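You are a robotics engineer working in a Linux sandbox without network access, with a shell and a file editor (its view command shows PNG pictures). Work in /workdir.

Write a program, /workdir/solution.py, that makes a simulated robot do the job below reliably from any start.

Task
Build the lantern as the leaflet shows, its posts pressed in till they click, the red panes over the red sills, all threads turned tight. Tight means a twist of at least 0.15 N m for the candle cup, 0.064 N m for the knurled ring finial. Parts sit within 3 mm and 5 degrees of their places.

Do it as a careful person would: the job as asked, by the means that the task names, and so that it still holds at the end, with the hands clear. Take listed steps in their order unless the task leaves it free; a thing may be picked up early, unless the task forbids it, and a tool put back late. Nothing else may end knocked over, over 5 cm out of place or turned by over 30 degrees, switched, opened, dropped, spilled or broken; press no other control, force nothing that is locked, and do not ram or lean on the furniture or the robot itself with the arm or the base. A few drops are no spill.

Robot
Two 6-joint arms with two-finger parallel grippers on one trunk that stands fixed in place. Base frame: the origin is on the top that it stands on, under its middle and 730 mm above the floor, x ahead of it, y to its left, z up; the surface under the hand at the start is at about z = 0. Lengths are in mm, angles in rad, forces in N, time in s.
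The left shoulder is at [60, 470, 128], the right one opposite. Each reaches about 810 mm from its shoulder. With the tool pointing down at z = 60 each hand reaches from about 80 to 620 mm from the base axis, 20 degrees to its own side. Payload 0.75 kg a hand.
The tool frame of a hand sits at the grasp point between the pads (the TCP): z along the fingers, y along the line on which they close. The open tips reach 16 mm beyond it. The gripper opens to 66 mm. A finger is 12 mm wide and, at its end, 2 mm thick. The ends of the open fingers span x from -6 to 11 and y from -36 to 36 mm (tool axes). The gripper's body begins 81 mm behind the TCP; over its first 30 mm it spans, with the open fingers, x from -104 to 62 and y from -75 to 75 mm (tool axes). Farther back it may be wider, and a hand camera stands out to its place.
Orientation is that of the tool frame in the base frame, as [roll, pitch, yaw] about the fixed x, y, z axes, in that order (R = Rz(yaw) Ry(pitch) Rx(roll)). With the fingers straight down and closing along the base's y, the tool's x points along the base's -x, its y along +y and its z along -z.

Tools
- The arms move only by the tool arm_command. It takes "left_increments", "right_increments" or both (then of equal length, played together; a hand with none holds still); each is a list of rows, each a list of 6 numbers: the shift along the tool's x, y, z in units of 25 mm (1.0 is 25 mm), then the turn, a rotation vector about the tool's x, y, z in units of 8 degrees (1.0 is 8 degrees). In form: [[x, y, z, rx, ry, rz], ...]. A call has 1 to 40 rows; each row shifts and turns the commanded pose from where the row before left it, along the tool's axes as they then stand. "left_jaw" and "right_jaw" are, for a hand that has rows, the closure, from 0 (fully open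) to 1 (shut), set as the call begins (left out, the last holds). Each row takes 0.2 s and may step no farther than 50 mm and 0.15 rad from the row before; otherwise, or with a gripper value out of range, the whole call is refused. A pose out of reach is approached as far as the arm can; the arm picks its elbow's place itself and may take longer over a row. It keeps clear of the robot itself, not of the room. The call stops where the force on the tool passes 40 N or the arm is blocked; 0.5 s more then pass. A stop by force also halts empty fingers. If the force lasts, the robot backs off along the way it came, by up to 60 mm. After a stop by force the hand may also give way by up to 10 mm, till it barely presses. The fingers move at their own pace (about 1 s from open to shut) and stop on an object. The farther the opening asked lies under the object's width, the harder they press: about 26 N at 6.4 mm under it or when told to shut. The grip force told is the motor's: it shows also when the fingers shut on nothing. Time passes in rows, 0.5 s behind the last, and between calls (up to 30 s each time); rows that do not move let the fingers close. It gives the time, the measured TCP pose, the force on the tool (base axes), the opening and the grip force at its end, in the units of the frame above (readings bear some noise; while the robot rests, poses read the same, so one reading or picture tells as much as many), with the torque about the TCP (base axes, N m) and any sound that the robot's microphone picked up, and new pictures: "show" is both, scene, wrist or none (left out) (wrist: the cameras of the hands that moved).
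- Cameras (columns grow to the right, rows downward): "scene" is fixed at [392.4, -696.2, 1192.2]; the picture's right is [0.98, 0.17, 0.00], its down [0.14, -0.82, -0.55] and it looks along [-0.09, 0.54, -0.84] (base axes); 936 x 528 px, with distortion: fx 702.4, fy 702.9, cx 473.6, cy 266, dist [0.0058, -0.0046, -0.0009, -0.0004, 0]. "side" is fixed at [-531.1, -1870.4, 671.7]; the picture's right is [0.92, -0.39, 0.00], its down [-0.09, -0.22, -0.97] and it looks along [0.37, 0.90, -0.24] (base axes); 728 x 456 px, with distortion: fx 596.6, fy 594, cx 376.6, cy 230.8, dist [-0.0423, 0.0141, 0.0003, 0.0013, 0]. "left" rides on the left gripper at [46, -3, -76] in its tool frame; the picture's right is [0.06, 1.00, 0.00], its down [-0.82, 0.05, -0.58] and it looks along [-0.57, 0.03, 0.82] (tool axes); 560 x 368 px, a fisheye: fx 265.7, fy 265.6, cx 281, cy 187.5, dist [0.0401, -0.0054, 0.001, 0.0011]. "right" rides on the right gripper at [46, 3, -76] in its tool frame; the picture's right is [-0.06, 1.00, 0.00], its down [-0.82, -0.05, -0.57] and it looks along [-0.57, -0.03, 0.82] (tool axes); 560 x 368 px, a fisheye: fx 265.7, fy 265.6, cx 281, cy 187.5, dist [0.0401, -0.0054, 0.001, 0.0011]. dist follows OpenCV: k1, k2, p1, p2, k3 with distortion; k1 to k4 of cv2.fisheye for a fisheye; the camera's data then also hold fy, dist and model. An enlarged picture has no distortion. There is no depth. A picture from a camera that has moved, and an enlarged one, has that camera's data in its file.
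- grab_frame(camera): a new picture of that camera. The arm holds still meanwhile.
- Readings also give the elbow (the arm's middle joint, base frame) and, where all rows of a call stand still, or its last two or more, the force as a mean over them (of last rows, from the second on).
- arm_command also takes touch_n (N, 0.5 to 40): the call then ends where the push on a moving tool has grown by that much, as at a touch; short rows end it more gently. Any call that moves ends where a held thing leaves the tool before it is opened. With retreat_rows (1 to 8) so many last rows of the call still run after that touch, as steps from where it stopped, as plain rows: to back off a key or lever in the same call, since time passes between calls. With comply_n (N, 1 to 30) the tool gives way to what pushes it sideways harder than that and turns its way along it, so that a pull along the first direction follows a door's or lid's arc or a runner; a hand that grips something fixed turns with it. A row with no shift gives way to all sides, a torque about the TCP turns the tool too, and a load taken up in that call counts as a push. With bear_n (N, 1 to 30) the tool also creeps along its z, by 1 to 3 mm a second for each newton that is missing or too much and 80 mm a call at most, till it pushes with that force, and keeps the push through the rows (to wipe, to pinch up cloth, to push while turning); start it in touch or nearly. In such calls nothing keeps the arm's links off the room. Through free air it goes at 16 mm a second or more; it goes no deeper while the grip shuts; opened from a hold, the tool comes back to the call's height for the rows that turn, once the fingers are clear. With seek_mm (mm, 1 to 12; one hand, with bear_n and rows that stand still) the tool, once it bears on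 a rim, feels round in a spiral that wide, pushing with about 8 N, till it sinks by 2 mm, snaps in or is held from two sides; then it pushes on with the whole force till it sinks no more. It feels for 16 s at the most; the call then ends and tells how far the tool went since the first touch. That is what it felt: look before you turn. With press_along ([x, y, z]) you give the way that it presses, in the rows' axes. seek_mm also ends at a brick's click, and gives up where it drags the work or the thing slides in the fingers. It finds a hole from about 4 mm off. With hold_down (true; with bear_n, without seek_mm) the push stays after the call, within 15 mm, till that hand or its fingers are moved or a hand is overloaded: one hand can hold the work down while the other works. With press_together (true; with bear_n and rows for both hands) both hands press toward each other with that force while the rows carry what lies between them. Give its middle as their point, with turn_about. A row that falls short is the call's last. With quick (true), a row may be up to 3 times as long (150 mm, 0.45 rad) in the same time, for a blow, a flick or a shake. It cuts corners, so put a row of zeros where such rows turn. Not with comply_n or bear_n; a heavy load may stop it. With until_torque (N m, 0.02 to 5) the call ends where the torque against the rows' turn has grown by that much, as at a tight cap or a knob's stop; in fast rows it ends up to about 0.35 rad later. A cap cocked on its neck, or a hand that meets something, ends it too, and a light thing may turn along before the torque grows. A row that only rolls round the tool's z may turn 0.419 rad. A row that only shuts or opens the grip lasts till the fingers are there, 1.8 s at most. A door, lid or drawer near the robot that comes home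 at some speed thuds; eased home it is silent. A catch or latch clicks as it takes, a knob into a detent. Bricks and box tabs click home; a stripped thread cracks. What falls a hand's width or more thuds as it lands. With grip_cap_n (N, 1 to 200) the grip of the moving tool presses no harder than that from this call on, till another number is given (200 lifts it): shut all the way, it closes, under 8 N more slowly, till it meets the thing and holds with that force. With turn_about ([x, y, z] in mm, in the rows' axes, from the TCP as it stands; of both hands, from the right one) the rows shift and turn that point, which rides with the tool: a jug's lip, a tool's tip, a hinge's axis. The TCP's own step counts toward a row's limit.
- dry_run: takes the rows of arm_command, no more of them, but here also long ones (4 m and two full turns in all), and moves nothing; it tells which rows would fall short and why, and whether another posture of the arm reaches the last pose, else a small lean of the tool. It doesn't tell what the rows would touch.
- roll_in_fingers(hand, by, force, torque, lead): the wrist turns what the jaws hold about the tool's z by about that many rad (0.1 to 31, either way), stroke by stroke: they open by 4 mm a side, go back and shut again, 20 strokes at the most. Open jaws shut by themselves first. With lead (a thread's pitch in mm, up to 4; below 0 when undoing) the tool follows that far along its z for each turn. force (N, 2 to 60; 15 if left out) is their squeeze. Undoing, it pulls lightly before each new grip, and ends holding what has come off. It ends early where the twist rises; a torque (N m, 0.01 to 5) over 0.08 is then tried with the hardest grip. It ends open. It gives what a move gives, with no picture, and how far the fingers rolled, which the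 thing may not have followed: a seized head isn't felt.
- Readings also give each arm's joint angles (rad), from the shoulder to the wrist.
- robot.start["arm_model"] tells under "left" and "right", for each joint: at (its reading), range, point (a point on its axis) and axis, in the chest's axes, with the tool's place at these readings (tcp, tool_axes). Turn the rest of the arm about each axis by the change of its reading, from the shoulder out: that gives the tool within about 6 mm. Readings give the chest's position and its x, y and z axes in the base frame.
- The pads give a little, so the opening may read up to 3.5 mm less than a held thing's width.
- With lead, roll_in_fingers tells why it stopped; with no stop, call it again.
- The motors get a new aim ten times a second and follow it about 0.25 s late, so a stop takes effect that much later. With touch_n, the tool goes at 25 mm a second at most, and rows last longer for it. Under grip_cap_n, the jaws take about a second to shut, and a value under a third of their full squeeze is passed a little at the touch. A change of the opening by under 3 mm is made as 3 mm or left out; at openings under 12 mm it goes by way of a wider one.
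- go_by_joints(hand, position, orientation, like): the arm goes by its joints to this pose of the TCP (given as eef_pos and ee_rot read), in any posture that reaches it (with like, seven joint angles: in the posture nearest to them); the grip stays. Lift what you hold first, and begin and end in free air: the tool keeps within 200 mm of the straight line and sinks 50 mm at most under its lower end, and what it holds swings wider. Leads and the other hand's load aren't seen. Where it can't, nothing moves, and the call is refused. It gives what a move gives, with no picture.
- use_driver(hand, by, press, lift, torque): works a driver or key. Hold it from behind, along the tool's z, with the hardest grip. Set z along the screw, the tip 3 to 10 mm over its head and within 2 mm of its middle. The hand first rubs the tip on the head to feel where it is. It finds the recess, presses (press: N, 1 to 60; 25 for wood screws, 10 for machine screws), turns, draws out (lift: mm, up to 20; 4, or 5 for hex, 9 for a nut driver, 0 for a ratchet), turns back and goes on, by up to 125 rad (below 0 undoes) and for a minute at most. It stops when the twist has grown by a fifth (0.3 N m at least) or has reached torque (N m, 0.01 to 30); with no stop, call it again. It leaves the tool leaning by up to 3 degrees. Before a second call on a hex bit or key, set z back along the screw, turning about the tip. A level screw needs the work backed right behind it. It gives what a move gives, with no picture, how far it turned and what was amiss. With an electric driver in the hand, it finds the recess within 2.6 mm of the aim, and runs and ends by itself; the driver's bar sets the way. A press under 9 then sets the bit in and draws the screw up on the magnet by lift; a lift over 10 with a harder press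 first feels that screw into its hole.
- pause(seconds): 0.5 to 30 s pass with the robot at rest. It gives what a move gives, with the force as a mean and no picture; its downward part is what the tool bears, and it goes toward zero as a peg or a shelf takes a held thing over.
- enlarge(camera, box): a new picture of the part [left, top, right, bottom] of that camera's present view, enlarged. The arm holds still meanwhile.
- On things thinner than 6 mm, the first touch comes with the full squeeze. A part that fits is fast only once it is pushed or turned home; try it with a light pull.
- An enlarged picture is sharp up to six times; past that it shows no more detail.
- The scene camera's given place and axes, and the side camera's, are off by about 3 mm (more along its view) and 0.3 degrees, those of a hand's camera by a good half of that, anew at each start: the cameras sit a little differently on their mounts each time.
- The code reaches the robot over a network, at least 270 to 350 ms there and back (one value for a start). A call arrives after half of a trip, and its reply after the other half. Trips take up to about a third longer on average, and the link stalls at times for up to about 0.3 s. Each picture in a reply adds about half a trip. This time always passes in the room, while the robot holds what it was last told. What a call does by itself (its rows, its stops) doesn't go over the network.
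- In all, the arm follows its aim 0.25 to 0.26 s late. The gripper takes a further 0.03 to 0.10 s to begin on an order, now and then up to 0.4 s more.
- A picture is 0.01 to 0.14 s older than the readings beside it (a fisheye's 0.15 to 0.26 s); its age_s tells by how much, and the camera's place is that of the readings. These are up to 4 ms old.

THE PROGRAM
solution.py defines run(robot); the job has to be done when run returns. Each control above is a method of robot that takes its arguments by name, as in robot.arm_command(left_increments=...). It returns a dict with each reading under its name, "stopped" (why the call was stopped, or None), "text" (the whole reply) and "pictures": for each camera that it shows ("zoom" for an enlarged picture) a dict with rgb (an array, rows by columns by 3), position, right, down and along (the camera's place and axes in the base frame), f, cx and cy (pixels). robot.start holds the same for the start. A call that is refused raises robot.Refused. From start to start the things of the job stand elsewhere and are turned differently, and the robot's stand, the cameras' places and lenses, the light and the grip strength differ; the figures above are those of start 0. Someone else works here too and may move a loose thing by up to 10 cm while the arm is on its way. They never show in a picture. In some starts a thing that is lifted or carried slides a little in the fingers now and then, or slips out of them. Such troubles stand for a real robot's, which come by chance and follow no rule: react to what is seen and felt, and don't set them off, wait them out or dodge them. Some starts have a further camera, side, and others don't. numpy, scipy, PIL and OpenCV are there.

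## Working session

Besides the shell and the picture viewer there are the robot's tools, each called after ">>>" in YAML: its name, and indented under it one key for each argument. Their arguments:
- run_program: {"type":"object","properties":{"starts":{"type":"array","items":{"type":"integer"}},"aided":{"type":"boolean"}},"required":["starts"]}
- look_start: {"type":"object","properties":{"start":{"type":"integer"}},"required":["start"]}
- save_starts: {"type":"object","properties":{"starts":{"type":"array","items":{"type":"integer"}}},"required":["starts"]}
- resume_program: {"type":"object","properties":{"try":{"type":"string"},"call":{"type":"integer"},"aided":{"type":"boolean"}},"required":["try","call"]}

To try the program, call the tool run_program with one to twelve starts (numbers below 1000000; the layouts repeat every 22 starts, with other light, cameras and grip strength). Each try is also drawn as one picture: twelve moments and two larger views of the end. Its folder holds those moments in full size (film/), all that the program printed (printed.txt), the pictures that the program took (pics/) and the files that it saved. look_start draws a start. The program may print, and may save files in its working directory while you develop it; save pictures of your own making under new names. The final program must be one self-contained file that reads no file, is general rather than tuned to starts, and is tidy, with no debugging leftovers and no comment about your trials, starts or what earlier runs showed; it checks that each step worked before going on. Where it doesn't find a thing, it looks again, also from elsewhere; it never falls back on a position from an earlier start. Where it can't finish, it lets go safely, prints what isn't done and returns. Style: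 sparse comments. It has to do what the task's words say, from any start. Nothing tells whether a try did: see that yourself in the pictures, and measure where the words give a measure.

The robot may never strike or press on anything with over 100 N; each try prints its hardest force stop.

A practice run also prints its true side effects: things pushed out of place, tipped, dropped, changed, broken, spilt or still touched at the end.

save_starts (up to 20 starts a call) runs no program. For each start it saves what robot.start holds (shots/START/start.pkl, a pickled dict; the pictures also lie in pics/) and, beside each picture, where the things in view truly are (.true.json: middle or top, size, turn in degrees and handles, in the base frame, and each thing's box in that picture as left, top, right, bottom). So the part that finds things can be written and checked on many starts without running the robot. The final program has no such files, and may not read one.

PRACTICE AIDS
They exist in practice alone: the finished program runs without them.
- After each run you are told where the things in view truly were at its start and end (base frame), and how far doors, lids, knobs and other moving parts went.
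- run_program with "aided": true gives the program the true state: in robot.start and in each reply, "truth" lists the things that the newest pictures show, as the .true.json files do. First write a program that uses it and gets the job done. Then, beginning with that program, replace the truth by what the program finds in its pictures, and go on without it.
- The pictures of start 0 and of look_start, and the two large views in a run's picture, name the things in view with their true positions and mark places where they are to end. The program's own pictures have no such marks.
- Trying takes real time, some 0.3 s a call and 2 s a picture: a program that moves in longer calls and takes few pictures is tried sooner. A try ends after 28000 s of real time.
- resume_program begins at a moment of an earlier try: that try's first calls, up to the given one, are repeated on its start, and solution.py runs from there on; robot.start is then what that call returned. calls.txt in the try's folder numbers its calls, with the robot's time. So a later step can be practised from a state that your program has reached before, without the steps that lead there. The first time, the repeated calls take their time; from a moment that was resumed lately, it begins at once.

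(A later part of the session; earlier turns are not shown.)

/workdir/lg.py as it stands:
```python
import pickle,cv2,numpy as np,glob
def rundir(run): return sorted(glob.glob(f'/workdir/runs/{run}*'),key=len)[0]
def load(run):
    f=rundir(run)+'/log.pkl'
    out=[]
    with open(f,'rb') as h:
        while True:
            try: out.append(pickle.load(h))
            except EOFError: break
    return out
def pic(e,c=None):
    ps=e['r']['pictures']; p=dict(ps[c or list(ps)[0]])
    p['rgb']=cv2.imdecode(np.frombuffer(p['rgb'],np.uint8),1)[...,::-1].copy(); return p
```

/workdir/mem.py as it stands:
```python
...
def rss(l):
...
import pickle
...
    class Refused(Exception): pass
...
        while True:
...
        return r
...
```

```bash
cd /workdir && cat mk.sh rec.py devtools.py exp12.py lv.sh runv.py ed.py b3.py; ls; ls runs
```

```text
#!/bin/bash
# mk.sh EXP [RUN CALL]
cat src/*.py rec.py devtools.py $1 > solution.py
if [ -n "$2" ]; then echo "STATE=($3,'$(cat runs/$2/cp_$3.txt)')" >> solution.py; fi
python -c "import ast;ast.parse(open('solution.py').read())"

LAST=[None]
class Recorder:
    def __init__(self, robot):
        import pickle
        self._r=robot; self.start=robot.start; self.Refused=robot.Refused; self._n=0; self._p=pickle
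        self._f=open('log.pkl','wb'); self._dump('start',{},robot.start,0); self.note=None
    def _dump(self,name,kw,r,dt):
        r=dict(r)
        if r.get('pictures'):
            r['pictures']={c:{**p,'rgb':cv2.imencode('.jpg',np.ascontiguousarray(p['rgb'][...,::-1]),[cv2.IMWRITE_JPEG_QUALITY,97,cv2.IMWRITE_JPEG_SAMPLING_FACTOR,cv2.IMWRITE_JPEG_SAMPLING_FACTOR_444])[1].tobytes()} for c,p in r['pictures'].items()}
        self._p.dump(dict(n=self._n,name=name,kw=kw,r=r,dt=dt,note=getattr(self,'note',None) if self._n else None),self._f); self._f.flush()
    def __getattr__(self,name):
        if name=='note': return None
        f=getattr(self._r,name)
        def g(**kw):
            t=time.time()
            if t-T0>LIMIT: raise TimeoutError('time')
            r=f(**kw); self._n+=1; LAST[0]=r; self._dump(name,kw,r,time.time()-t); return r
        return g

# ======================================================================== DEV
import resource, time, pickle, base64, zlib, sys, traceback, io
np.set_printoptions(precision=2,suppress=True,linewidth=220)
LOG=open('log.txt','w'); REC=[None]; STATE=None; T0=time.time()
def log(*a):
    print('[%d]'%(REC[0]._n if REC[0] else -1),*a,file=LOG,flush=True)
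def fmt(d): return np.round(np.r_[d[:3],d[3:]/DEG],1)
_look=Bench.look
def look(self,arm,points=None,marks=None):
    T0=arm.tool(); v=_look(self,arm,points,marks)
    log('  look',arm.name,'zoom' if points is not None else '','score %.2f'%v.score,'corr',fmt(gap(T0,arm.tool())),'sd',fmt(np.sqrt(np.diag(v.cov))))
    v.log[1]=v.T; return v
Bench.look=look
NAMES={id(v):k for k,v in list(globals().items()) if isinstance(v,(Shape,Kind))}
NAMES[id(FINGERS[0])]='FINGERS[0]'; NAMES[id(FINGERS[1])]='FINGERS[1]'
FITS=[]; QUIET=[]; VIEWS=[]
_fit=Fit.__init__
def fit_init(self,views,things,*a,**k):
    _fit(self,views,things,*a,**k)
    if len(things)==1 and hasattr(views[0],'n') and not QUIET and sys._getframe(1).f_code.co_name!='look':
        log('    fit',NAMES[id(things[0][0])],'score %.2f/%.2f n %d'%(self.score,self.proof,self.count),'x',fmt(self.x),'sd',fmt(np.sqrt(np.diag(self.cov))))
        FITS.append((views[-1].n,views[-1].T,NAMES[id(things[0][0])],self.T,self.score))
Fit.__init__=fit_init
def trace(cls,*names):
    for name in names:
        def wrap_(f,name=name):
            def g(self,*a,**k):
                t=time.process_time(); log('>',name,*[getattr(x,'name','') for x in a])
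                try: return f(self,*a,**k)
                except Trouble as e: log('! trouble in',name,e); raise
                finally:
                    if time.process_time()-t>8: log('<',name,'cpu %.1f'%(time.process_time()-t))
            return g
        if hasattr(cls,name): setattr(cls,name,wrap_(getattr(cls,name)))
trace(Bench,'travel','vantage'); trace(Hands,'take','bring','let_go','line_up','insert','lower','lay_out','set_down')
_settle=Arm.settle
def settle(self,T,point=PAD,*a,**k):
    n=REC[0]._n; r=_settle(self,T,point,*a,**k)
    log('   settle',r,'calls',REC[0]._n-n,'left',fmt(gap(T@shift(point),self.tool()@shift(point)))); return r
Arm.settle=settle
_read=Arm.read
def read(self,reply):
    _read(self,reply)
    if reply.get('stopped') or reply.get('heard'): log('   !!',self.name,'stopped:',reply.get('stopped'),'heard:',reply.get('heard'))
Arm.read=read
_inspect=Hands.inspect
def inspect(self,arm,seat=None,*a,**k):
    T=_inspect(self,arm,seat,*a,**k)
    if seat:
        log('  SEEN',arm.held.name,fmt(seat.error(T)),'depth %.1f'%seat.depth,'F',np.round(arm.reply[arm.name+'_contact_force']))
    return T
Hands.inspect=inspect
def logged(cls,name,show):
    f=getattr(cls,name)
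    def g(self,*a,**k):
        r=f(self,*a,**k); log('  ='+name,*show(self,r,*a)); return r
    setattr(cls,name,g)
trace(Job,'verify','sight_in','recover_part','face_wick','press_home','bear_down','screw_down','mount','sort_panes','sort_sills','ready_finial','track')
trace(Hands,'approach','put_aside','free','withdraw'); trace(Finder,'search','confirm'); trace(Spanner,'tighten')
logged(Job,'sight_in',lambda s,r,t,seat,*a:(t.name,r,t.T is not None and fmt(seat.error(t.T))))
logged(Spanner,'measure',lambda s,r,*a:('%.2f'%r,))
logged(Spanner,'feel',lambda s,r,*a:('%.2f'%r,))
logged(Arm,'grip',lambda s,r,*a:(s.name,a,s.opening))
logged(Job,'redness',lambda s,r,*a:(r,))
logged(Job,'track',lambda s,r,*a:(fmt(gap(s.things[0].T@pose(rz(30*DEG)),s.base.T)),))
logged(Hands,'take',lambda s,r,t,arm,G,w:(t.name,arm.name,'lean %.0f'%(np.arccos(np.clip(-G[2,2],-1,1))/DEG),'w',arm.opening,'hold',fmt(gap(inv(G),arm.hold))))
logged(Spanner,'turn',lambda s,r,*a:('%.2f'%r,'lean %.0f'%(s.lean/DEG),'span %.1f'%np.ptp(s.yaws),'w',s.arm.opening,np.round(s.arm.reply[s.arm.name+'_contact_force'])))
def short(r): return [l for l in r['text'].split('\n') if not l.startswith(('right','chest','left','clock'))]
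_pic=Bench.picture
def picture(self,arm,points=None):
    v=_pic(self,arm,points); v.n=REC[0]._n; v.log=[v.n,v.T,[(NAMES[id(s)],U,m) for s,U,m in v.blockers],[(t.name,NAMES[id(t.shape)],t.T,t.firm,t.placed) for t in self.standing()]]; VIEWS.append(v.log); return v
Bench.picture=picture
_g=Finder.guesses
def guesses(self,view,thing,*a):
    QUIET.append(1); r=_g(self,view,thing,*a); QUIET.pop()
    log('   guesses',thing.name,' '.join('%.2f/%.2f%s'%(f.proof,f.score,np.round(apply(f.T,thing.shape.middle)).astype(int).tolist()) for f in r[:2]))
    if r: FITS.append((view.n,view.T,NAMES[id(thing.shape)],r[0].T,r[0].score))
    return r
Finder.guesses=guesses
CLASSES={c.__name__:c for c in (Job,Arm,Chain,View,Thing,Seat)}
class Saver(pickle.Pickler):
    def persistent_id(self,o):
        if isinstance(o,Recorder): return 'REC[0]'
        if isinstance(o,(Shape,Kind)): return NAMES[id(o)]
        if isinstance(o,type) and o.__name__ in CLASSES: return o.__name__
        if isinstance(o,np.ndarray) and o.dtype==np.uint8 and o.size>9999: return 'None'
class Loader(pickle.Unpickler):
    def persistent_load(self,name): return eval(name)
def checkpoint(job,label):
    b=io.BytesIO(); Saver(b,2).dump(job); n=REC[0]._n
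    open('cp_%d.txt'%n,'w').write(base64.b64encode(zlib.compress(b.getvalue())).decode()); log('CHECKPOINT',label,'cpu %.0f'%time.process_time(),'real %.0f'%(time.time()-T0),'rss',resource.getrusage(0).ru_maxrss//1024)
    pickle.dump((VIEWS,FITS),open('fits.pkl','wb'))
def restore(): return Loader(io.BytesIO(zlib.decompress(base64.b64decode(STATE[1])))).load()
def run(robot):
    robot=Recorder(robot); REC[0]=robot
    if STATE: robot._n=STATE[0]
    try: body(robot)
    except Exception: traceback.print_exc(file=LOG); LOG.flush(); print(traceback.format_exc()[-300:])
    pickle.dump((VIEWS,FITS),open('fits.pkl','wb')); log('cpu',time.process_time())

STOP=99; LIMIT=8400
_sills=Job.sort_sills
Job.sort_sills=lambda s:_sills(s) if s.first_red is None else None
_mount=Job.mount; MIS=[]
def mount(s,*a):
    try: return _mount(s,*a)
    except Trouble as e: MIS.append('%d:%s'%(REC[0]._n,str(e).replace('the ',''))); raise
Job.mount=mount
def body(robot):
    failed=[]
    if STATE: j=restore()
    else:
        j=Job(robot); j.done=0; j.prepare()
        for t in j.loose: log('FOUND',t.name,None if t.T is None else (t.centre.round(),round(np.arccos(np.clip(t.T[2,2],-1,1))/DEG)))
        checkpoint(j,'survey')
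    try:
        for k,step in enumerate(j.steps()):
            if j.done<=k<STOP:
                if step[0]=='candle' and failed: continue
                log('STEP',k,step[0])
                try: j.persist(j.mount,*step)
                except Trouble as e:
                    failed.append(step[0]); log('FAILED',step[0],e); j.stand_back()
                    if len(failed)>1 or step[0] in ('post','crown ring','dome'): break
                j.done=k+1; checkpoint(j,step[0])
        j.stand_back()
    finally: print('FAILED' if failed else 'OK',failed,j.done,'; '.join(MIS))
#!/bin/bash
# lv.sh RUN a b [pattern]
d=$(ls -d runs/$1* | head -1)
awk -v a=$2 -v b=$3 'match($0,/^\[[0-9]+\]/){n=substr($0,2,RLENGTH-2)+0} n>=a&&n<=b' $d/log.txt | grep -E "${4:-.}" | grep -v "> travel" | sed -E 's/ sd \[.*//; s/  +/ /g; s/\[ /[/g; s/\. / /g; s/\.\]/]/g' | cut -c1-170
from dev import *
def views(run):
    L={e['n']:e for e in load(run)}; V,F=pickle.load(open(rundir(run)+'/fits.pkl','rb')); out={}
    for n,T,bl,th in V:
        v=View(pic(L[n])); v.T=T; v.blockers=[(eval(s),U,m) for s,U,m in bl]; v.n=n; v.zoom=L[n]['name']=='enlarge'; v.cam=L[n]['kw']['camera']
        v.things=[]
        for name,s,U,firm,placed in th:
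            t=Thing(name,eval(s),U,None,firm); t.placed=placed; v.things.append(t)
        v.fits=[(eval(s),U,sc) for m,_,s,U,sc in F if m==n]; out[n]=v
    return out
def show(run,ns=None,cols=3,w=560,plain=False,out='v/a.png',kit=True):
    V=views(run); ims=[]; ns=[n for n in (ns or V) if n in V]
    for n in ns:
        v=V[n]; k=w/v.size[0]
        if plain: im=v.rgb[...,::-1].copy()
        else:
            fs=[(s,U) for s,U,_ in v.fits]; known=[(t.shape,t.T) for t in v.things if not any(t.shape is s and norm(t.T[:3,3]-U[:3,3])<30 for s,U in fs)]
            im=draw(v,known if kit else [],fs,k,step=7,col=(0,255,0))
            for s,U in fs:
                P,D,_=outline(v,s,U,known,4)
                for p in (v.project(P)+.5)*k-.5: cv2.circle(im,(int(p[0]*16),int(p[1]*16)),10,(255,0,255),-1,cv2.LINE_AA,4)
        ims.append(im)
    mont(out,ims,cols,w,labels=ns)
if __name__=='__main__':
    a=sys.argv; show(a[1],eval(a[2]) if len(a)>2 else None,**(eval('dict(%s)'%a[3]) if len(a)>3 else {}))
def sub(p,*pairs):
    s=open(p).read()
    for a,b in pairs:
        assert s.count(a)==1,(p,a,s.count(a)); s=s.replace(a,b)
    open(p,'w').write(s)
def between(p,a,b,new):
    s=open(p).read(); i=s.index(a); j=s.index(b,i) if b else len(s); open(p,'w').write(s[:i]+new+s[j:])
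from runv import *
rng=np.random.default_rng(1); out=[]
for run in ('016_start21','017_start30','017_start31'):
  V=views(run); last=None
  for n,v in V.items():
    built=[t for t in v.things if t.placed]; rest=[t for t in v.things if not t.placed]
    sig=(v.cam,len(built),tuple(np.round(v.T[:3,3]/15)))
    if not v.zoom or n<63 or sig==last: continue
    last=sig; fr=shift(apply(v.T,[0,20,85])); sg=np.repeat([2.2,.01],3); res=[]; T0=v.T; c=built[0].T[:3,3]+[0,0,80]
    for k in range(5):
        v.T=motion(fr,rng.normal(size=6)*sg*.6*(k>0))@T0; t=time.time()
        f=Fit([v],models(built),fr,sg,models(rest),search=int(sys.argv[1]),effort=int(sys.argv[2])); res.append((f.score,apply(T0@inv(v.T)@f.M,c)-c,time.time()-t))
    best=max(res,key=lambda r:r[0]); d=[norm(r[1]-best[1]) for r in res]; out+=[(x,r[2]) for x,r in zip(d,res)]
    if max(d)>.6 or norm(best[1])>.8: print(run,n,len(built),'best %.2f'%best[0],best[1].round(1),' '.join('%.1f:%.2f'%(x,r[0]) for x,r in zip(d,res)))
out=np.array(out); print(len(out),'bad',(out[:,0]>.6).mean(),'time',out[:,1].mean())
aims.py
b1.py
b2.py
b3.py
cal1.py
cal2.py
cal3.py
cal4.py
cal5.py
calls.py
dev.py
devtools.py
ed.py
exp1.py
exp10.py
exp11.py
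exp12.py
exp2.py
exp3.py
exp4.py
exp5.py
exp6.py
exp7.py
exp8.py
exp9.py
lg.py
lv.sh
m_base.py
m_fin.py
m_parts.py
m_parts2.py
mem.py
mk.sh
mont.py
o1.txt
o2.txt
old
pics
rec.py
runs
runv.py
shots
sim.py
solution.py
src
start0
t1.py
t2.py
t3.py
t4.py
t5.py
t6.py
t7.py
t8.py
tab.py
tm.py
v
003_start15
004_start14
005_start14
006_start11
006_start15
006_start19
006_start21
006_start7
006_start9
007_start11
007_start19
008_start19
009_start19
010_start19
011_start11
011_start19
012_start0
012_start1
012_start16
012_start2
012_start3
012_start6
012_start7
012_start8
013_start0
013_start1
013_start11
013_start14
013_start16
013_start2
013_start3
013_start6
013_start7
013_start9
014_start10
015_start10
016_start10
016_start12
016_start21
017_start22
017_start23
017_start24
017_start25
017_start26
017_start27
017_start28
017_start29
017_start30
017_start31
017_start32
017_start33
```

```bash
cd /workdir && cat dev.py sim.py mem.py; for d in runs/017_*; do echo $d $(ls $d | head -20 | tr '\n' ' ') $(wc -l < $d/log.txt 2>/dev/null); done 2>&1 | cut -c1-200
```

```text
import glob,sys,json,pickle,time
from scipy import optimize,ndimage
for _f in sorted(glob.glob('/workdir/src/*.py')): exec(compile(open(_f).read(),_f,'exec'))
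from lg import *; from mont import *
np.set_printoptions(precision=2,suppress=True,linewidth=200)
def draw(view,things,others=(),k=1,crop=False,step=3,col=(255,255,0)):
    im=np.ascontiguousarray(view.rgb[...,::-1]); im=cv2.resize(im,None,fx=k,fy=k,interpolation=cv2.INTER_CUBIC); A=[]
    for s,T in things:
        P,D,w=outline(view,s,T,list(things)+list(others),step)
        if not len(P): continue
        uv=(view.project(P)+.5)*k-.5; A.append(uv)
        for p in uv: cv2.circle(im,(int(p[0]*16),int(p[1]*16)),8,col,-1,cv2.LINE_AA,4)
    if crop and A:
        A=np.vstack(A); lo=np.maximum(A.min(0)-25,0).astype(int); hi=(A.max(0)+25).astype(int); im=im[lo[1]:hi[1],lo[0]:hi[0]]
    return im
def shapefit(make,p0,obs,free,iters=((6,2),(4,1.3),(3,.8),(3,.7)),psig=2.0,others=None):
    """obs: list of [view,T,sigma6]; joint fit of shape parameters and one pose a view"""
    p=dict(p0); n=len(free)
    for reach,width in iters:
        sh=make(**p); shs=[make(**{**p,k:p[k]+.05}) for k in free]; rows=[]
        for i,o in enumerate(obs):
            v,T,sg=o[:3]; eye=apply(inv(T),v.T[:3,3]); P,D,w=outline(v,sh,T,o[3] if len(o)>3 else (),4)
            S=sh.segments(eye); Po=apply(inv(T),P); A=S[:,:3]; d=S[:,3:6]-A
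            t=np.clip(((Po[:,None]-A)*d).sum(2)/np.maximum((d*d).sum(1),1e-9),0,1); e=np.linalg.norm(A+t[...,None]*d-Po[:,None],axis=2)+(S[:,6]<=0)*9; ix=e.argmin(1); t=t[np.arange(len(ix)),ix][:,None]
            uv,al,no=normals(v,P,D); J=np.zeros((len(P),n+6*len(obs)))
            for j,s2 in enumerate(shs):
                S2=s2.segments(eye)[ix]; J[:,j]=((v.project(apply(T,S2[:,:3]*(1-t)+S2[:,3:6]*t))-uv)*no).sum(1)/.05
            F=Fit.__new__(Fit); F.frame=shift(T[:3,3]); F.x=np.zeros(6)
            J[:,n+6*i:n+6*i+6]=F.slopes(v,P,no); rows.append((J,w)+edge_candidates(v,uv,al,no,reach))
        J,w,off,cl=(np.concatenate(v) for v in zip(*rows)); dx=np.zeros(J.shape[1]); sig=np.r_[[psig]*n,np.concatenate([np.maximum(o[2],1e-6) for o in obs])]
        for s in np.geomspace(width,.55*width,7):
            near=cl*np.exp(-.5*((off-(J@dx)[:,None])/s)**2)+1e-12; fo=near.sum(1); k=w*fo/(fo+.12)/(s*s*12)
            H=(J*k[:,None]).T@J+np.diag(sig**-2.); dx=np.linalg.solve(H,(k*(near*off).sum(1)/fo)@J)
        for j,k in enumerate(free): p[k]+=dx[j]
        for i,o in enumerate(obs): o[1]=moved(o[1],dx[n+6*i:n+6*i+6])
    sd=np.sqrt(np.diag(np.linalg.inv(H)))
    print(' '.join(f'{k}={p[k]:.2f}({sd[j]:.2f})' for j,k in enumerate(free)),'inl',(fo>.2).mean().round(2))
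    return p
def truth(i):
    T={}
    for f in glob.glob(f'/workdir/shots/{i%22}/pics/*.true.json'):
        for t in json.load(open(f))['things']: T[(t['name'],tuple(t['centre']))]=t
    return list(T.values())
def true_board(i):
    th=truth(i); r=[t for t in th if t['name']=='crown ring'][0]; a=(r['yaw']+90)*DEG; B=pose(rz(a),np.array(r['centre'])+rz(a)@[-78,-178,-5]); B[2,3]=10
    for _ in range(2):
        P=[];Q=[]
        for t in th:
            if 'post' in t['name']: c=np.array(POST_HOLES)
            elif 'pane' in t['name']: c=np.array(PANE_SLOTS)+[-0.6,0]
            else: continue
            l=apply(inv(B),t['centre'])[:2]; P.append(c[np.linalg.norm(c-l,axis=1).argmin()]); Q.append(t['centre'][:2])
        P=np.array(P,float);Q=np.array(Q); p=P-P.mean(0); q=Q-Q.mean(0); a=np.arctan2((p[:,0]*q[:,1]-p[:,1]*q[:,0]).sum(),(p*q).sum())
        B=pose(rz(a),np.r_[Q.mean(0)-rz(a)[:2,:2]@P.mean(0),10])
    return B
def rd(r,h): return pose(Rotation.from_euler('xyz',r[h+'_ee_rot']).as_matrix(),r[h+'_eef_pos'])

class Fake:
    def __init__(self,start): self.start=start
def start_of(i): return pickle.load(open(f'/workdir/shots/{i%22}/start.pkl','rb'))
"""kinematic dry run of the whole job, with perfect sight"""
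from dev import *
def state(i):
    j=Job(Fake(start_of(i))); B=true_board(i); j.things=kit_at(B)+j.loose; j.base=j.things[1]; th=truth(i); rng=np.random.default_rng(i)
    for thing,name in zip(j.loose,('dome','ring','candle','cup','finial')):
        tr=[t for t in th if t['name'].endswith(name)]; kind=thing.kind
        if tr: t=tr[0]; c=np.array(t['centre']); R=rz(t['yaw']*DEG if name!='candle' else rng.uniform(0,7))@rx(t.get('tilt',0)*DEG)
        else: c=apply(B,[rng.uniform(-220,-110),rng.uniform(-140,120),12]); R=rz(rng.uniform(0,7))@rx(103*DEG)
        if name=='ring': R=B[:3,:3]@rz(30*DEG)
        T=pose(R,c-R@kind.shape.middle); T[2,3]=max(j.ground(c),3*(name=='dome'))-(kind.shape.corners@R[2]).min(); thing.T=T
    j.base.placed=True; j.first_red=0
    for k,t in enumerate(j.things[8:14]): t.name=['red pane','brass pane'][k>2]
    return j
class Refused(Exception): pass
Fake.Refused=Refused
def follow(self,path,pace=26,push=None,jaw=None,**k):
    self.q=np.array(path[-1]); self.opening=self.opening if jaw is None else jaw
    if push is not None: self.heard.add('snap')
    return True
def settle(self,T,point=PAD,above=0,**k): self.q=self.solve(shift(EZ*above)@T); return True
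def grip(self,o,f=200): self.opening=o if o else W[0]-1.5 if sys._getframe(1).f_code.co_name!='press_home' else 5
def dip(self,d): self.q=self.solve(shift(-EZ*d)@self.tool())
Arm.follow,Arm.settle,Arm.grip,Arm.dip=follow,settle,grip,dip; W=[0]; OUT=[]
class F:
    def __init__(s,T): s.T=T; s.score=s.proof=.9; s.count=99
Bench.look=lambda s,*a,**k:F(np.eye(4)); Hands.refit=lambda s,t,*a,**k:F(t.T); Hands.inspect=lambda s,arm,seat=None:arm.tool()@arm.hold
Job.track=Job.face_wick=Job.sort_sills=lambda s,*a:None
_take=Hands.take
def take(s,t,arm,G,w): W[0]=w; OUT.append('%s%d%s'%(arm.name[0],round(np.arccos(np.clip(-G[2,2],-1,1))/DEG),'e'*(w in(58,28.4)))); _take(s,t,arm,G,w)
Hands.take=take
def tighten(sp,tw): OUT.append('(%s%d/%.1f)'%(sp.arm.name[0],round(sp.lean/DEG),np.ptp(sp.yaws))); sp.swing(sp.yaws[-1]); sp.job.withdraw(sp.arm)
Spanner.tighten=tighten
_lg=Hands.let_go
def let_go(s,arm):
    if arm.held.kind is PANES: OUT.append('v%d'%((arm.tool()@arm.hold)[2,3]-33.8))
    return _lg(s,arm)
Hands.let_go=let_go
if __name__=='__main__':
  for i in map(int,sys.argv[1:]):
    j=state(i); OUT.clear(); t0=time.time()
    try:
        j.ready_finial(); OUT.append('%.0fs'%(time.time()-t0))
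        for step in j.steps(): OUT.append('|'); j.mount(*step)
        for a in j.arms: j.park(a)
    except Trouble as e:
        import traceback; OUT.append('TROUBLE %s %s'%(e,[f.name for f in traceback.extract_tb(e.__traceback__)][1:]))
    print('%2d'%i,' '.join(OUT).replace(' | ','|'),'%.0fs'%(time.time()-t0),flush=True)
import resource,glob,sys
def rss(l):
    print(l,'cur',cur,'shared',sh,'peak',resource.getrusage(0).ru_maxrss//1024,flush=True)
for _f in sorted(glob.glob('/workdir/src/*.py')): exec(compile(open(_f).read(),_f,'exec')); rss(_f)
import pickle
from lg import pic,rundir
class Replay:
    class Refused(Exception): pass
    def __init__(s,run):
        s.h=open(rundir(run)+'/log.pkl','rb'); s.start=s.get('start')
    def get(s,name):
        while True:
            e=pickle.load(s.h)
            if e['name']==name: break
        r=dict(e['r']); r['pictures']={c:pic(e,c) for c in (r.get('pictures') or {})}
        rss('%d %s %s'%(e['n'],name,[p['rgb'].shape for p in r['pictures'].values()]))
        if e['n']>22: sys.exit()
        return r
    def __getattr__(s,name): return lambda **k:s.get(name)
j=Job(Replay('017_start30')); j.prepare()
runs/017_start22 log.pkl log.txt pics printed.txt solution.py 28
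runs/017_start23 log.pkl log.txt pics printed.txt solution.py 15
runs/017_start24 log.pkl log.txt pics printed.txt solution.py 12
runs/017_start25 log.pkl log.txt pics printed.txt solution.py 11
runs/017_start26 log.pkl log.txt pics printed.txt solution.py 23
runs/017_start27 log.pkl log.txt pics printed.txt solution.py 15
runs/017_start28 log.pkl log.txt pics printed.txt solution.py 13
runs/017_start29 calls.txt film film.png log.pkl log.txt pics printed.txt solution.py 13
runs/017_start30 calls.txt cp_1265.txt cp_171.txt cp_201.txt cp_248.txt cp_288.txt cp_346.txt cp_383.txt cp_421.txt cp_460.txt cp_544.txt cp_605.txt cp_62.txt cp_676.txt cp_785.txt cp_885.txt cp_931.t
runs/017_start31 calls.txt cp_223.txt cp_266.txt cp_301.txt cp_338.txt cp_378.txt cp_409.txt cp_446.txt cp_49.txt cp_520.txt cp_573.txt cp_605.txt cp_639.txt film film.png fits.pkl log.pkl log.txt pic
runs/017_start32 log.pkl log.txt pics printed.txt solution.py 11
runs/017_start33 log.pkl log.txt pics printed.txt solution.py 11
```

```bash
cd /workdir && ./lv.sh 017_start30 0 5000 'STEP|CHECKPOINT|trouble|FAILED' | head -80
```

```text
[62] CHECKPOINT survey cpu 103 real 828 rss 446
[62] STEP 0 candle cup
[171] CHECKPOINT candle cup cpu 109 real 1660 rss 446
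[171] STEP 1 candle
[201] CHECKPOINT candle cpu 113 real 1787 rss 446
[201] STEP 2 post
[248] CHECKPOINT post cpu 118 real 2024 rss 446
[248] STEP 3 post
[288] CHECKPOINT post cpu 122 real 2240 rss 446
[288] STEP 4 post
[337] ! trouble in verify the post does not sit in its place
[337] ! trouble in mount the post does not sit in its place
[346] CHECKPOINT post cpu 128 real 2491 rss 446
[346] STEP 5 post
[383] CHECKPOINT post cpu 131 real 2669 rss 446
[383] STEP 6 post
[421] CHECKPOINT post cpu 136 real 2844 rss 446
[421] STEP 7 post
[460] CHECKPOINT post cpu 139 real 3013 rss 446
[464] STEP 8 red pane
[544] CHECKPOINT red pane cpu 149 real 3378 rss 446
[544] STEP 9 brass pane
[605] CHECKPOINT brass pane cpu 156 real 3645 rss 446
[605] STEP 10 red pane
[676] CHECKPOINT red pane cpu 164 real 3960 rss 446
[676] STEP 11 brass pane
[785] CHECKPOINT brass pane cpu 179 real 4465 rss 446
[785] STEP 12 red pane
[885] CHECKPOINT red pane cpu 192 real 4951 rss 446
[885] STEP 13 brass pane
[931] CHECKPOINT brass pane cpu 199 real 5188 rss 446
[931] STEP 14 crown ring
[962] CHECKPOINT crown ring cpu 204 real 5348 rss 446
[962] STEP 15 dome
[1061] ! trouble in insert the dome does not go in
[1061] ! trouble in mount the dome does not go in
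[1148] ! trouble in insert the dome does not go in
[1148] ! trouble in mount the dome does not go in
[1265] CHECKPOINT dome cpu 259 real 8053 rss 446
[1265] STEP 16 finial
[1309] ! trouble in tighten the hand was stopped at the finial
[1309] ! trouble in screw_down the hand was stopped at the finial
[1309] ! trouble in mount the hand was stopped at the finial
[1315] ! trouble in travel no clear way for the left arm
[1315] ! trouble in vantage no clear way for the left arm
[1315] ! trouble in track no clear way for the left arm
```

```bash
cd /workdir && ./lv.sh 017_start30 464 931 'STEP|SEEN|line_up|settle|lower|=take|!!' | cut -c1-120 | head -230
```

```text
[464] STEP 8 red pane
[472] settle True calls 1 left [0.1 1.3 -1 0.6 0.3 -0.4]
[475] =take red pane left lean 30 w 1.4 hold [-5.5 0 2.5 0.1 -1.8 0.4]
[477] > line_up left 
[479] SEEN red pane [-11 1.6 124.7 0.3 1.3 1.3] depth 111.0 F [3 -4 2]
[483] settle True calls 3 left [0.2 -0.3 4.3 -0.5 -0.1 -0.1]
[485] SEEN red pane [0.2 -0.7 115.7 -0.7 -0.2 -0.1] depth 111.0 F [3 -2 2]
[492] settle False calls 7 left [2.1 0.6 5.1 -0.3 -0.7 0.2]
[494] SEEN red pane [2.8 2.7 114.7 1.2 -1.2 -0 ] depth 111.0 F [2 -2 2]
[495] settle True calls 1 left [0.2 0.6 5 -0.1 -0.2 0.5]
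[497] SEEN red pane [-0.4 -1.2 117.1 -1.4 0.3 0.4] depth 111.0 F [1 -2 -0]
[498] settle True calls 1 left [-0.4 -0.1 4.3 -0.3 -0.3 -0.1]
[500] SEEN red pane [-0.6 -0.1 115.8 -0.5 -0.2 0.2] depth 111.0 F [-1 2 0]
[503] SEEN red pane [0.8 -1.9 101.6 0.5 0.5 0.2] depth 111.0 F [-5 4 6]
[506] SEEN red pane [1.8 -3 101.6 0.3 0.3 0.2] depth 111.0 F [-3 2 5]
[506] > line_up left 
[508] SEEN red pane [1.8 -3.2 101.1 0.3 0.3 0.6] depth 111.0 F [-3 2 5]
[510] settle True calls 1 left [-0.1 0 3.1 -0.5 -0.4 0.1]
[512] SEEN red pane [-0.3 0.3 105 -0.5 -0.5 -0.4] depth 111.0 F [3 -4 1]
[515] SEEN red pane [0.4 -0.8 101.3 -0.3 -0.4 -0.4] depth 111.0 F [-2 2 6]
[518] SEEN red pane [0.7 -1.2 101.2 -0.4 -0.4 -0.7] depth 111.0 F [-3 4 4]
[518] > line_up left 
[520] SEEN red pane [0.7 -1.3 101.3 -0.4 -0.5 -0.5] depth 111.0 F [-3 4 4]
[528] settle False calls 7 left [-0.6 -0.7 3.7 -0.3 -0 -0.2]
[530] SEEN red pane [-1 -0.4 104.9 -0.2 -0.1 -0 ] depth 111.0 F [1 -2 1]
[531] settle True calls 1 left [-0.2 0.2 3.5 -0.2 0 0.1]
[533] SEEN red pane [-0.5 0.2 104.6 -0.3 0 0.1] depth 111.0 F [2 -2 1]
[533] settle True calls 0 left [-0.2 -0.2 3.4 -0.3 0 0.1]
[536] SEEN red pane [0.1 0.7 95.9 0.6 0.6 0.2] depth 111.0 F [0 1 2]
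[536] > lower left 
[539] SEEN red pane [-0.5 0.4 49.7 -0.4 -0.1 0.5] depth 111.0 F [2 0 3]
[544] STEP 9 brass pane
[554] settle True calls 3 left [-0.7 0.3 -0 0.2 0.5 -0.1]
[557] =take brass pane left lean 50 w 1.4 hold [-0.8 -0.2 -0.3 -0.2 0 -0.1]
[559] > line_up left 
[561] SEEN brass pane [-18.1 6.3 113.6 0.7 1.4 -2.2] depth 111.0 F [1 -5 0]
[568] settle True calls 7 left [-0.1 -0.1 4.4 -0.3 -0.5 -0.8]
[570] SEEN brass pane [0.3 0.6 114.9 0.2 -0.6 -0.7] depth 111.0 F [1 -3 0]
[573] SEEN brass pane [0.4 -0.3 101.1 1.6 -0.2 -0.7] depth 111.0 F [-1 0 6]
[576] SEEN brass pane [0.4 -1.5 101.7 1.3 -0.3 -2 ] depth 111.0 F [-2 4 3]
[576] > line_up left 
[578] SEEN brass pane [0.7 -0.6 101 1.8 -0.4 -0.9] depth 111.0 F [-2 4 3]
[584] settle True calls 5 left [-0.3 0.3 3.1 -0.4 0.1 -0.5]
[586] SEEN brass pane [-0.1 -0.7 105.1 -1.5 0.1 0.5] depth 111.0 F [1 -2 -1]
[589] settle True calls 3 left [-0.1 0.1 3.5 -0.6 -0.3 -0.1]
[591] SEEN brass pane [-0.5 0.7 105.3 0.3 -0.5 -2.1] depth 111.0 F [1 -3 1]
[592] settle True calls 1 left [-0.1 -0 4.3 -1 -0 -0.6]
[594] SEEN brass pane [0.2 0.2 105.8 -0.9 -0.1 0.5] depth 111.0 F [1 -3 -0]
[594] settle True calls 0 left [0.2 0.2 4.1 -0.9 -0.1 0.5]
[597] SEEN brass pane [0.5 -0 95 0.1 0.2 -0 ] depth 111.0 F [-0 1 0]
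[597] > lower left 
[600] SEEN brass pane [-0.8 0.4 50.2 -0.7 0.3 0.3] depth 111.0 F [2 -3 2]
[605] STEP 10 red pane
[615] settle True calls 2 left [0.3 -0.2 0.2 0.1 0.1 0.1]
[618] =take red pane left lean 40 w 1.4 hold [-3.7 0.1 2.3 0.2 -1.7 0.7]
[620] > line_up left 
[622] SEEN red pane [-4.4 7.1 121.2 1.8 -0.2 1.4] depth 111.0 F [4 -3 1]
[626] settle True calls 3 left [-0.2 -0.3 3.7 -0.4 -0.1 -0.2]
[628] SEEN red pane [-0.4 -1.7 115.1 -0.2 -0.2 0.6] depth 111.0 F [1 -3 1]
[629] settle True calls 1 left [0.2 -0.2 3.6 -0.1 -0.3 0.1]
[631] SEEN red pane [0 -1 115.1 -0.5 -0.3 0.2] depth 111.0 F [1 -1 -0]
[634] settle True calls 3 left [-0.1 0.4 3.5 -0.3 -0.2 0.2]
[636] SEEN red pane [0.5 2.5 113.8 -0.1 -0.2 -0.7] depth 111.0 F [2 -2 1]
[643] settle True calls 7 left [-0.5 -0.3 2.7 -0.6 -0.5 -0.4]
[645] SEEN red pane [-0.6 -2.1 114.2 -0.4 -0.5 0.4] depth 111.0 F [3 -2 0]
[648] SEEN red pane [-1.7 -2.7 101 0 1 0.3] depth 111.0 F [-2 2 6]
[651] SEEN red pane [-1.5 -2.8 100.8 0.2 1 0.3] depth 111.0 F [-2 2 3]
[651] > line_up left 
[653] SEEN red pane [-1.5 -2.7 100.8 0.3 0.9 0.3] depth 111.0 F [-2 2 3]
[660] settle True calls 6 left [-0.4 -0 3.8 -0.2 -0.5 0.1]
[662] SEEN red pane [-0.5 -0.2 104.5 -0.1 -0.6 0.1] depth 111.0 F [2 -0 -1]
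[662] settle True calls 0 left [-0.5 -0.2 3.7 -0.1 -0.6 0.1]
[665] SEEN red pane [0.1 -0.8 97.3 0.2 0.2 0.2] depth 111.0 F [-1 1 0]
[665] > lower left 
[668] SEEN red pane [0.5 -0.8 51.3 -0.7 -0.3 0.6] depth 111.0 F [0 -2 2]
[671] SEEN red pane [-1.1 2.1 6.6 1.1 -0.1 -0 ] depth 111.0 F [1 -5 2]
[676] STEP 11 brass pane
[684] settle True calls 1 left [0.2 1.3 -0.3 0.5 -0.1 0.1]
[687] =take brass pane right lean 60 w 1.4 hold [4 1.6 -4.1 -0.4 0.7 0.2]
[689] > line_up right 
[691] SEEN brass pane [10.3 -6.9 133.8 0.9 -2.4 -2.8] depth 111.0 F [7 6 2]
[695] settle True calls 3 left [0 -0.1 4.7 0.2 -0.3 0.1]
[697] SEEN brass pane [-0.3 -1.7 108.6 -0.9 -0.8 0.3] depth 111.0 F [-0 -1 0]
[705] settle False calls 7 left [-0.3 0.2 3.5 -0.5 0 -0.4]
[707] SEEN brass pane [0.2 -0 114.7 -0.7 -0.1 -0.6] depth 111.0 F [3 4 1]
[707] settle True calls 0 left [0.2 -0 3.7 -0.7 -0.1 -0.6]
[710] SEEN brass pane [-4.4 10.2 85.3 2.2 2.4 -0.6] depth 111.0 F [-4 -3 -1]
[713] SEEN brass pane [1.1 -0.5 104.2 -1.4 0.2 -0.7] depth 111.0 F [6 6 2]
[713] > line_up right 
[715] SEEN brass pane [-2.8 7.3 99.8 2.3 1.7 -0.6] depth 111.0 F [6 6 2]
[722] settle True calls 6 left [-0.4 -0.3 5.2 0.7 0.3 -0.2]
[724] SEEN brass pane [4.2 -9.1 113.6 -3 -1.3 -0.6] depth 111.0 F [-2 -4 -3]
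[726] settle True calls 2 left [0 0 3.6 -0 -0.6 -0.5]
[728] SEEN brass pane [-1.1 1.6 108.8 1.8 0.5 -0.4] depth 111.0 F [1 0 1]
[730] settle True calls 2 left [-0.1 -0.4 2.5 0.6 0.1 0.5]
[732] SEEN brass pane [-3.2 2.4 106.2 6.9 4.4 -1.4] depth 111.0 F [2 1 -2]
[737] settle True calls 5 left [0.4 0.2 3.3 0.6 -0.4 -0.3]
[739] SEEN brass pane [-16.4 23.9 107.9 11.2 6.9 -1.5] depth 111.0 F [-2 -3 -1]
[742] SEEN brass pane [-15.3 24 96.4 9.8 7.4 -2.1] depth 111.0 F [-3 -3 0]
[745] SEEN brass pane [-13.6 24.5 104.6 10.8 6.9 -1.9] depth 111.0 F [5 5 1]
[745] > line_up right 
[747] SEEN brass pane [-7.3 19.4 108.9 3 1 3.1] depth 111.0 F [5 5 1]
[749] settle True calls 2 left [0.3 -0.3 3.3 0.3 -0.7 0.1]
[751] SEEN brass pane [3.1 -4.2 112.5 -3 -2.9 0.2] depth 111.0 F [-4 -5 -2]
[754] settle True calls 3 left [-0.1 0.2 3.3 0.4 -0.6 0 ]
[756] SEEN brass pane [-0.4 -0.5 108 -3.5 -2.7 0.8] depth 111.0 F [1 2 -0]
[763] settle False calls 7 left [-0.1 -0.3 1.4 0.6 -0.1 -0 ]
[765] SEEN brass pane [1 -2.1 104.4 -0.7 -0.7 -0.6] depth 111.0 F [1 1 -1]
[769] settle True calls 3 left [-0.2 -0.3 5.1 -0.1 -0.6 -0.2]
[771] SEEN brass pane [-0.5 0.1 109.4 -0.1 -0.8 -0.1] depth 111.0 F [-4 -4 -0]
[774] SEEN brass pane [-0.6 -0.3 98.3 -0.8 0.4 -0.1] depth 111.0 F [-4 -5 1]
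[777] SEEN brass pane [-0.7 -0.2 98 -0.8 0.5 -0.1] depth 111.0 F [1 -0 3]
[777] > lower right 
[780] SEEN brass pane [-1 1.9 49.1 0 0.8 0.2] depth 111.0 F [0 -1 1]
[785] STEP 12 red pane
[790] settle True calls 0 left [0.2 0.6 1.4 0.2 -0.4 -0.1]
[793] =take red pane right lean 40 w 1.4 hold [-4.2 -1.1 4.2 1.6 -2.6 1.8]
[794] > line_up right 
[796] SEEN red pane [-4.2 -6.3 129 -0.7 1.7 -0.3] depth 111.0 F [2 5 2]
[803] settle True calls 6 left [-0.5 0.1 3.3 0.2 -0.2 0.2]
[805] SEEN red pane [0.4 -0.2 113.6 0.9 -0.7 -1.2] depth 111.0 F [1 3 1]
[811] settle True calls 6 left [-0.3 -0.5 5.7 0.3 -0.8 -0.2]
[813] SEEN red pane [-0.6 -0.9 116.8 0.3 -0.7 -0.3] depth 111.0 F [-3 -6 -4]
[816] SEEN red pane [-0.4 -0.2 101.9 -0.9 -0.2 -0.2] depth 111.0 F [-2 -4 2]
[819] SEEN red pane [-0 -0.1 101.7 -0.8 -0.2 0 ] depth 111.0 F [1 0 3]
[819] > line_up right 
[821] SEEN red pane [-0 0 101.5 -0.7 -0.2 0 ] depth 111.0 F [1 0 3]
[826] settle True calls 4 left [-0 -0.3 3.2 0.1 -0.2 0.1]
[828] SEEN red pane [-0.4 -0.2 104.2 0 -0 0.2] depth 111.0 F [0 1 -0]
[831] SEEN red pane [0.3 -0.2 101.8 -0.1 0 0.3] depth 111.0 F [-2 -3 3]
[834] SEEN red pane [0.6 -0 101.4 -0.2 -0.1 0.5] depth 111.0 F [-0 -1 2]
[834] > line_up right 
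[836] SEEN red pane [0.6 -0.1 101.5 -0.1 -0.1 0.6] depth 111.0 F [-0 -1 2]
[837] settle True calls 0 left [-0.1 -0.5 5.5 -0 0.1 0.7]
[839] SEEN red pane [-0.6 0.6 106.6 -0.1 0 3.6] depth 111.0 F [-4 -4 -2]
[846] settle False calls 7 left [-1.1 -2.2 -2.2 -0.1 0.7 -0 ]
[848] SEEN red pane [-0.9 -2.5 98.8 0.1 0.7 -0.6] depth 111.0 F [-1 -3 -2]
[851] settle True calls 2 left [0.3 -0 4.6 0.9 0.3 0.1]
[853] SEEN red pane [-0.2 0.6 106.1 1 0.4 0.3] depth 111.0 F [2 3 1]
[853] settle True calls 0 left [0.1 0.2 4.7 1 0.4 0.3]
[856] SEEN red pane [0.5 0.5 100.8 0.8 0.5 0.4] depth 111.0 F [-4 -4 2]
[859] SEEN red pane [1.7 1.6 100.7 0.9 0.2 0.5] depth 111.0 F [-1 -5 1]
[859] > line_up right 
[861] SEEN red pane [1.8 1.6 100.7 0.9 0.2 0.5] depth 111.0 F [-1 -5 1]
[867] settle True calls 5 left [0.4 0.4 4.4 0.7 0.1 -0.1]
[869] SEEN red pane [0.7 -0.4 105.4 0.7 0.1 -0.1] depth 111.0 F [-2 -3 -1]
[872] settle True calls 3 left [0.4 -0.2 3.9 0.5 -0.1 0.3]
[874] SEEN red pane [0.2 -1.3 104.4 0.5 -0.1 0.3] depth 111.0 F [-1 1 -2]
[877] SEEN red pane [1 -1.2 94.6 -0.4 0.2 0.1] depth 111.0 F [-3 -5 -2]
[877] > lower right 
[880] SEEN red pane [0.6 -0.7 48.1 -1 -0.4 -0.3] depth 111.0 F [-0 -0 3]
[885] STEP 13 brass pane
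[891] settle True calls 1 left [-1.1 0.1 -0.8 0.3 0.1 -0 ]
[894] =take brass pane right lean 50 w 1.4 hold [-0.5 0.1 1 -0.8 -0.1 -1 ]
[897] > line_up right 
[899] SEEN brass pane [0.6 -3.5 126.7 0.5 -0.9 -1.6] depth 111.0 F [1 3 1]
[907] settle False calls 7 left [-0.3 0.4 8.1 0.7 0.2 -0.6]
[909] SEEN brass pane [0.3 1.6 119.7 0.3 0.2 -1.1] depth 111.0 F [-2 -4 -3]
[911] settle True calls 2 left [-0.4 0.2 4.4 0.5 -0.4 -0.2]
[913] SEEN brass pane [-0.8 -1.3 114.6 0.6 -0.5 0.4] depth 111.0 F [0 -1 -2]
[918] settle True calls 5 left [0.3 -0.5 5 0.7 -0.7 0.1]
[920] SEEN brass pane [0.1 -0.8 115.7 0.8 -0.5 -0 ] depth 111.0 F [2 9 1]
[923] SEEN brass pane [0.6 0.8 95.1 -0.4 -0.3 -0.3] depth 111.0 F [0 -0 1]
[923] > lower right 
[926] SEEN brass pane [6 2.5 47.6 0.2 0.4 -0.4] depth 111.0 F [2 8 0]
[931] STEP 14 crown ring
```

```bash
cd /workdir && ls runs/017_start30 runs/017_start30/film | grep -v cp_; ls runs/017_start30/pics | tail -5; ls runs/017_start30/pics | grep true | head; tail -c 1500 runs/017_start30/printed.txt
```

```text
runs/017_start30:
calls.txt
film
film.png
fits.pkl
log.pkl
log.txt
pics
printed.txt
solution.py

runs/017_start30/film:
00_0s.png
01_78s.png
02_138s.png
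03_250s.png
04_407s.png
05_636s.png
06_1028s.png
07_1268s.png
08_1562s.png
09_1924s.png
10_2366s.png
11_2820s.png
992_left.png
994_left.json
994_left.png
997_left.json
997_left.png
OK [] 16 337:post does not sit in its place; 1061:dome does not go in; 1148:dome does not go in; 1309:hand was stopped at finial
increments': rows[:count].tolist()}, **options))
              ~~~~~~~~~~~~~~~~~~~~~~^^^^^^^^^^^^^^^^^^^^^^^^^^^^^^^^^^^^^^^^^^^^^^^^^^^^^^^^^^^^^^^^^
  File "solution.py", line 1949, in g
    if t-T0>LIMIT: raise TimeoutError('time')
                   ^^^^^^^^^^^^^^^^^^^^^^^^^^
TimeoutError: time
```

```bash
cd /workdir && export OMP_NUM_THREADS=1 OPENBLAS_NUM_THREADS=1 && python runv.py 017_start30 '[815,816,830,831,855,856]' 'cols=2,w=760'
```

```text
(no output)
```

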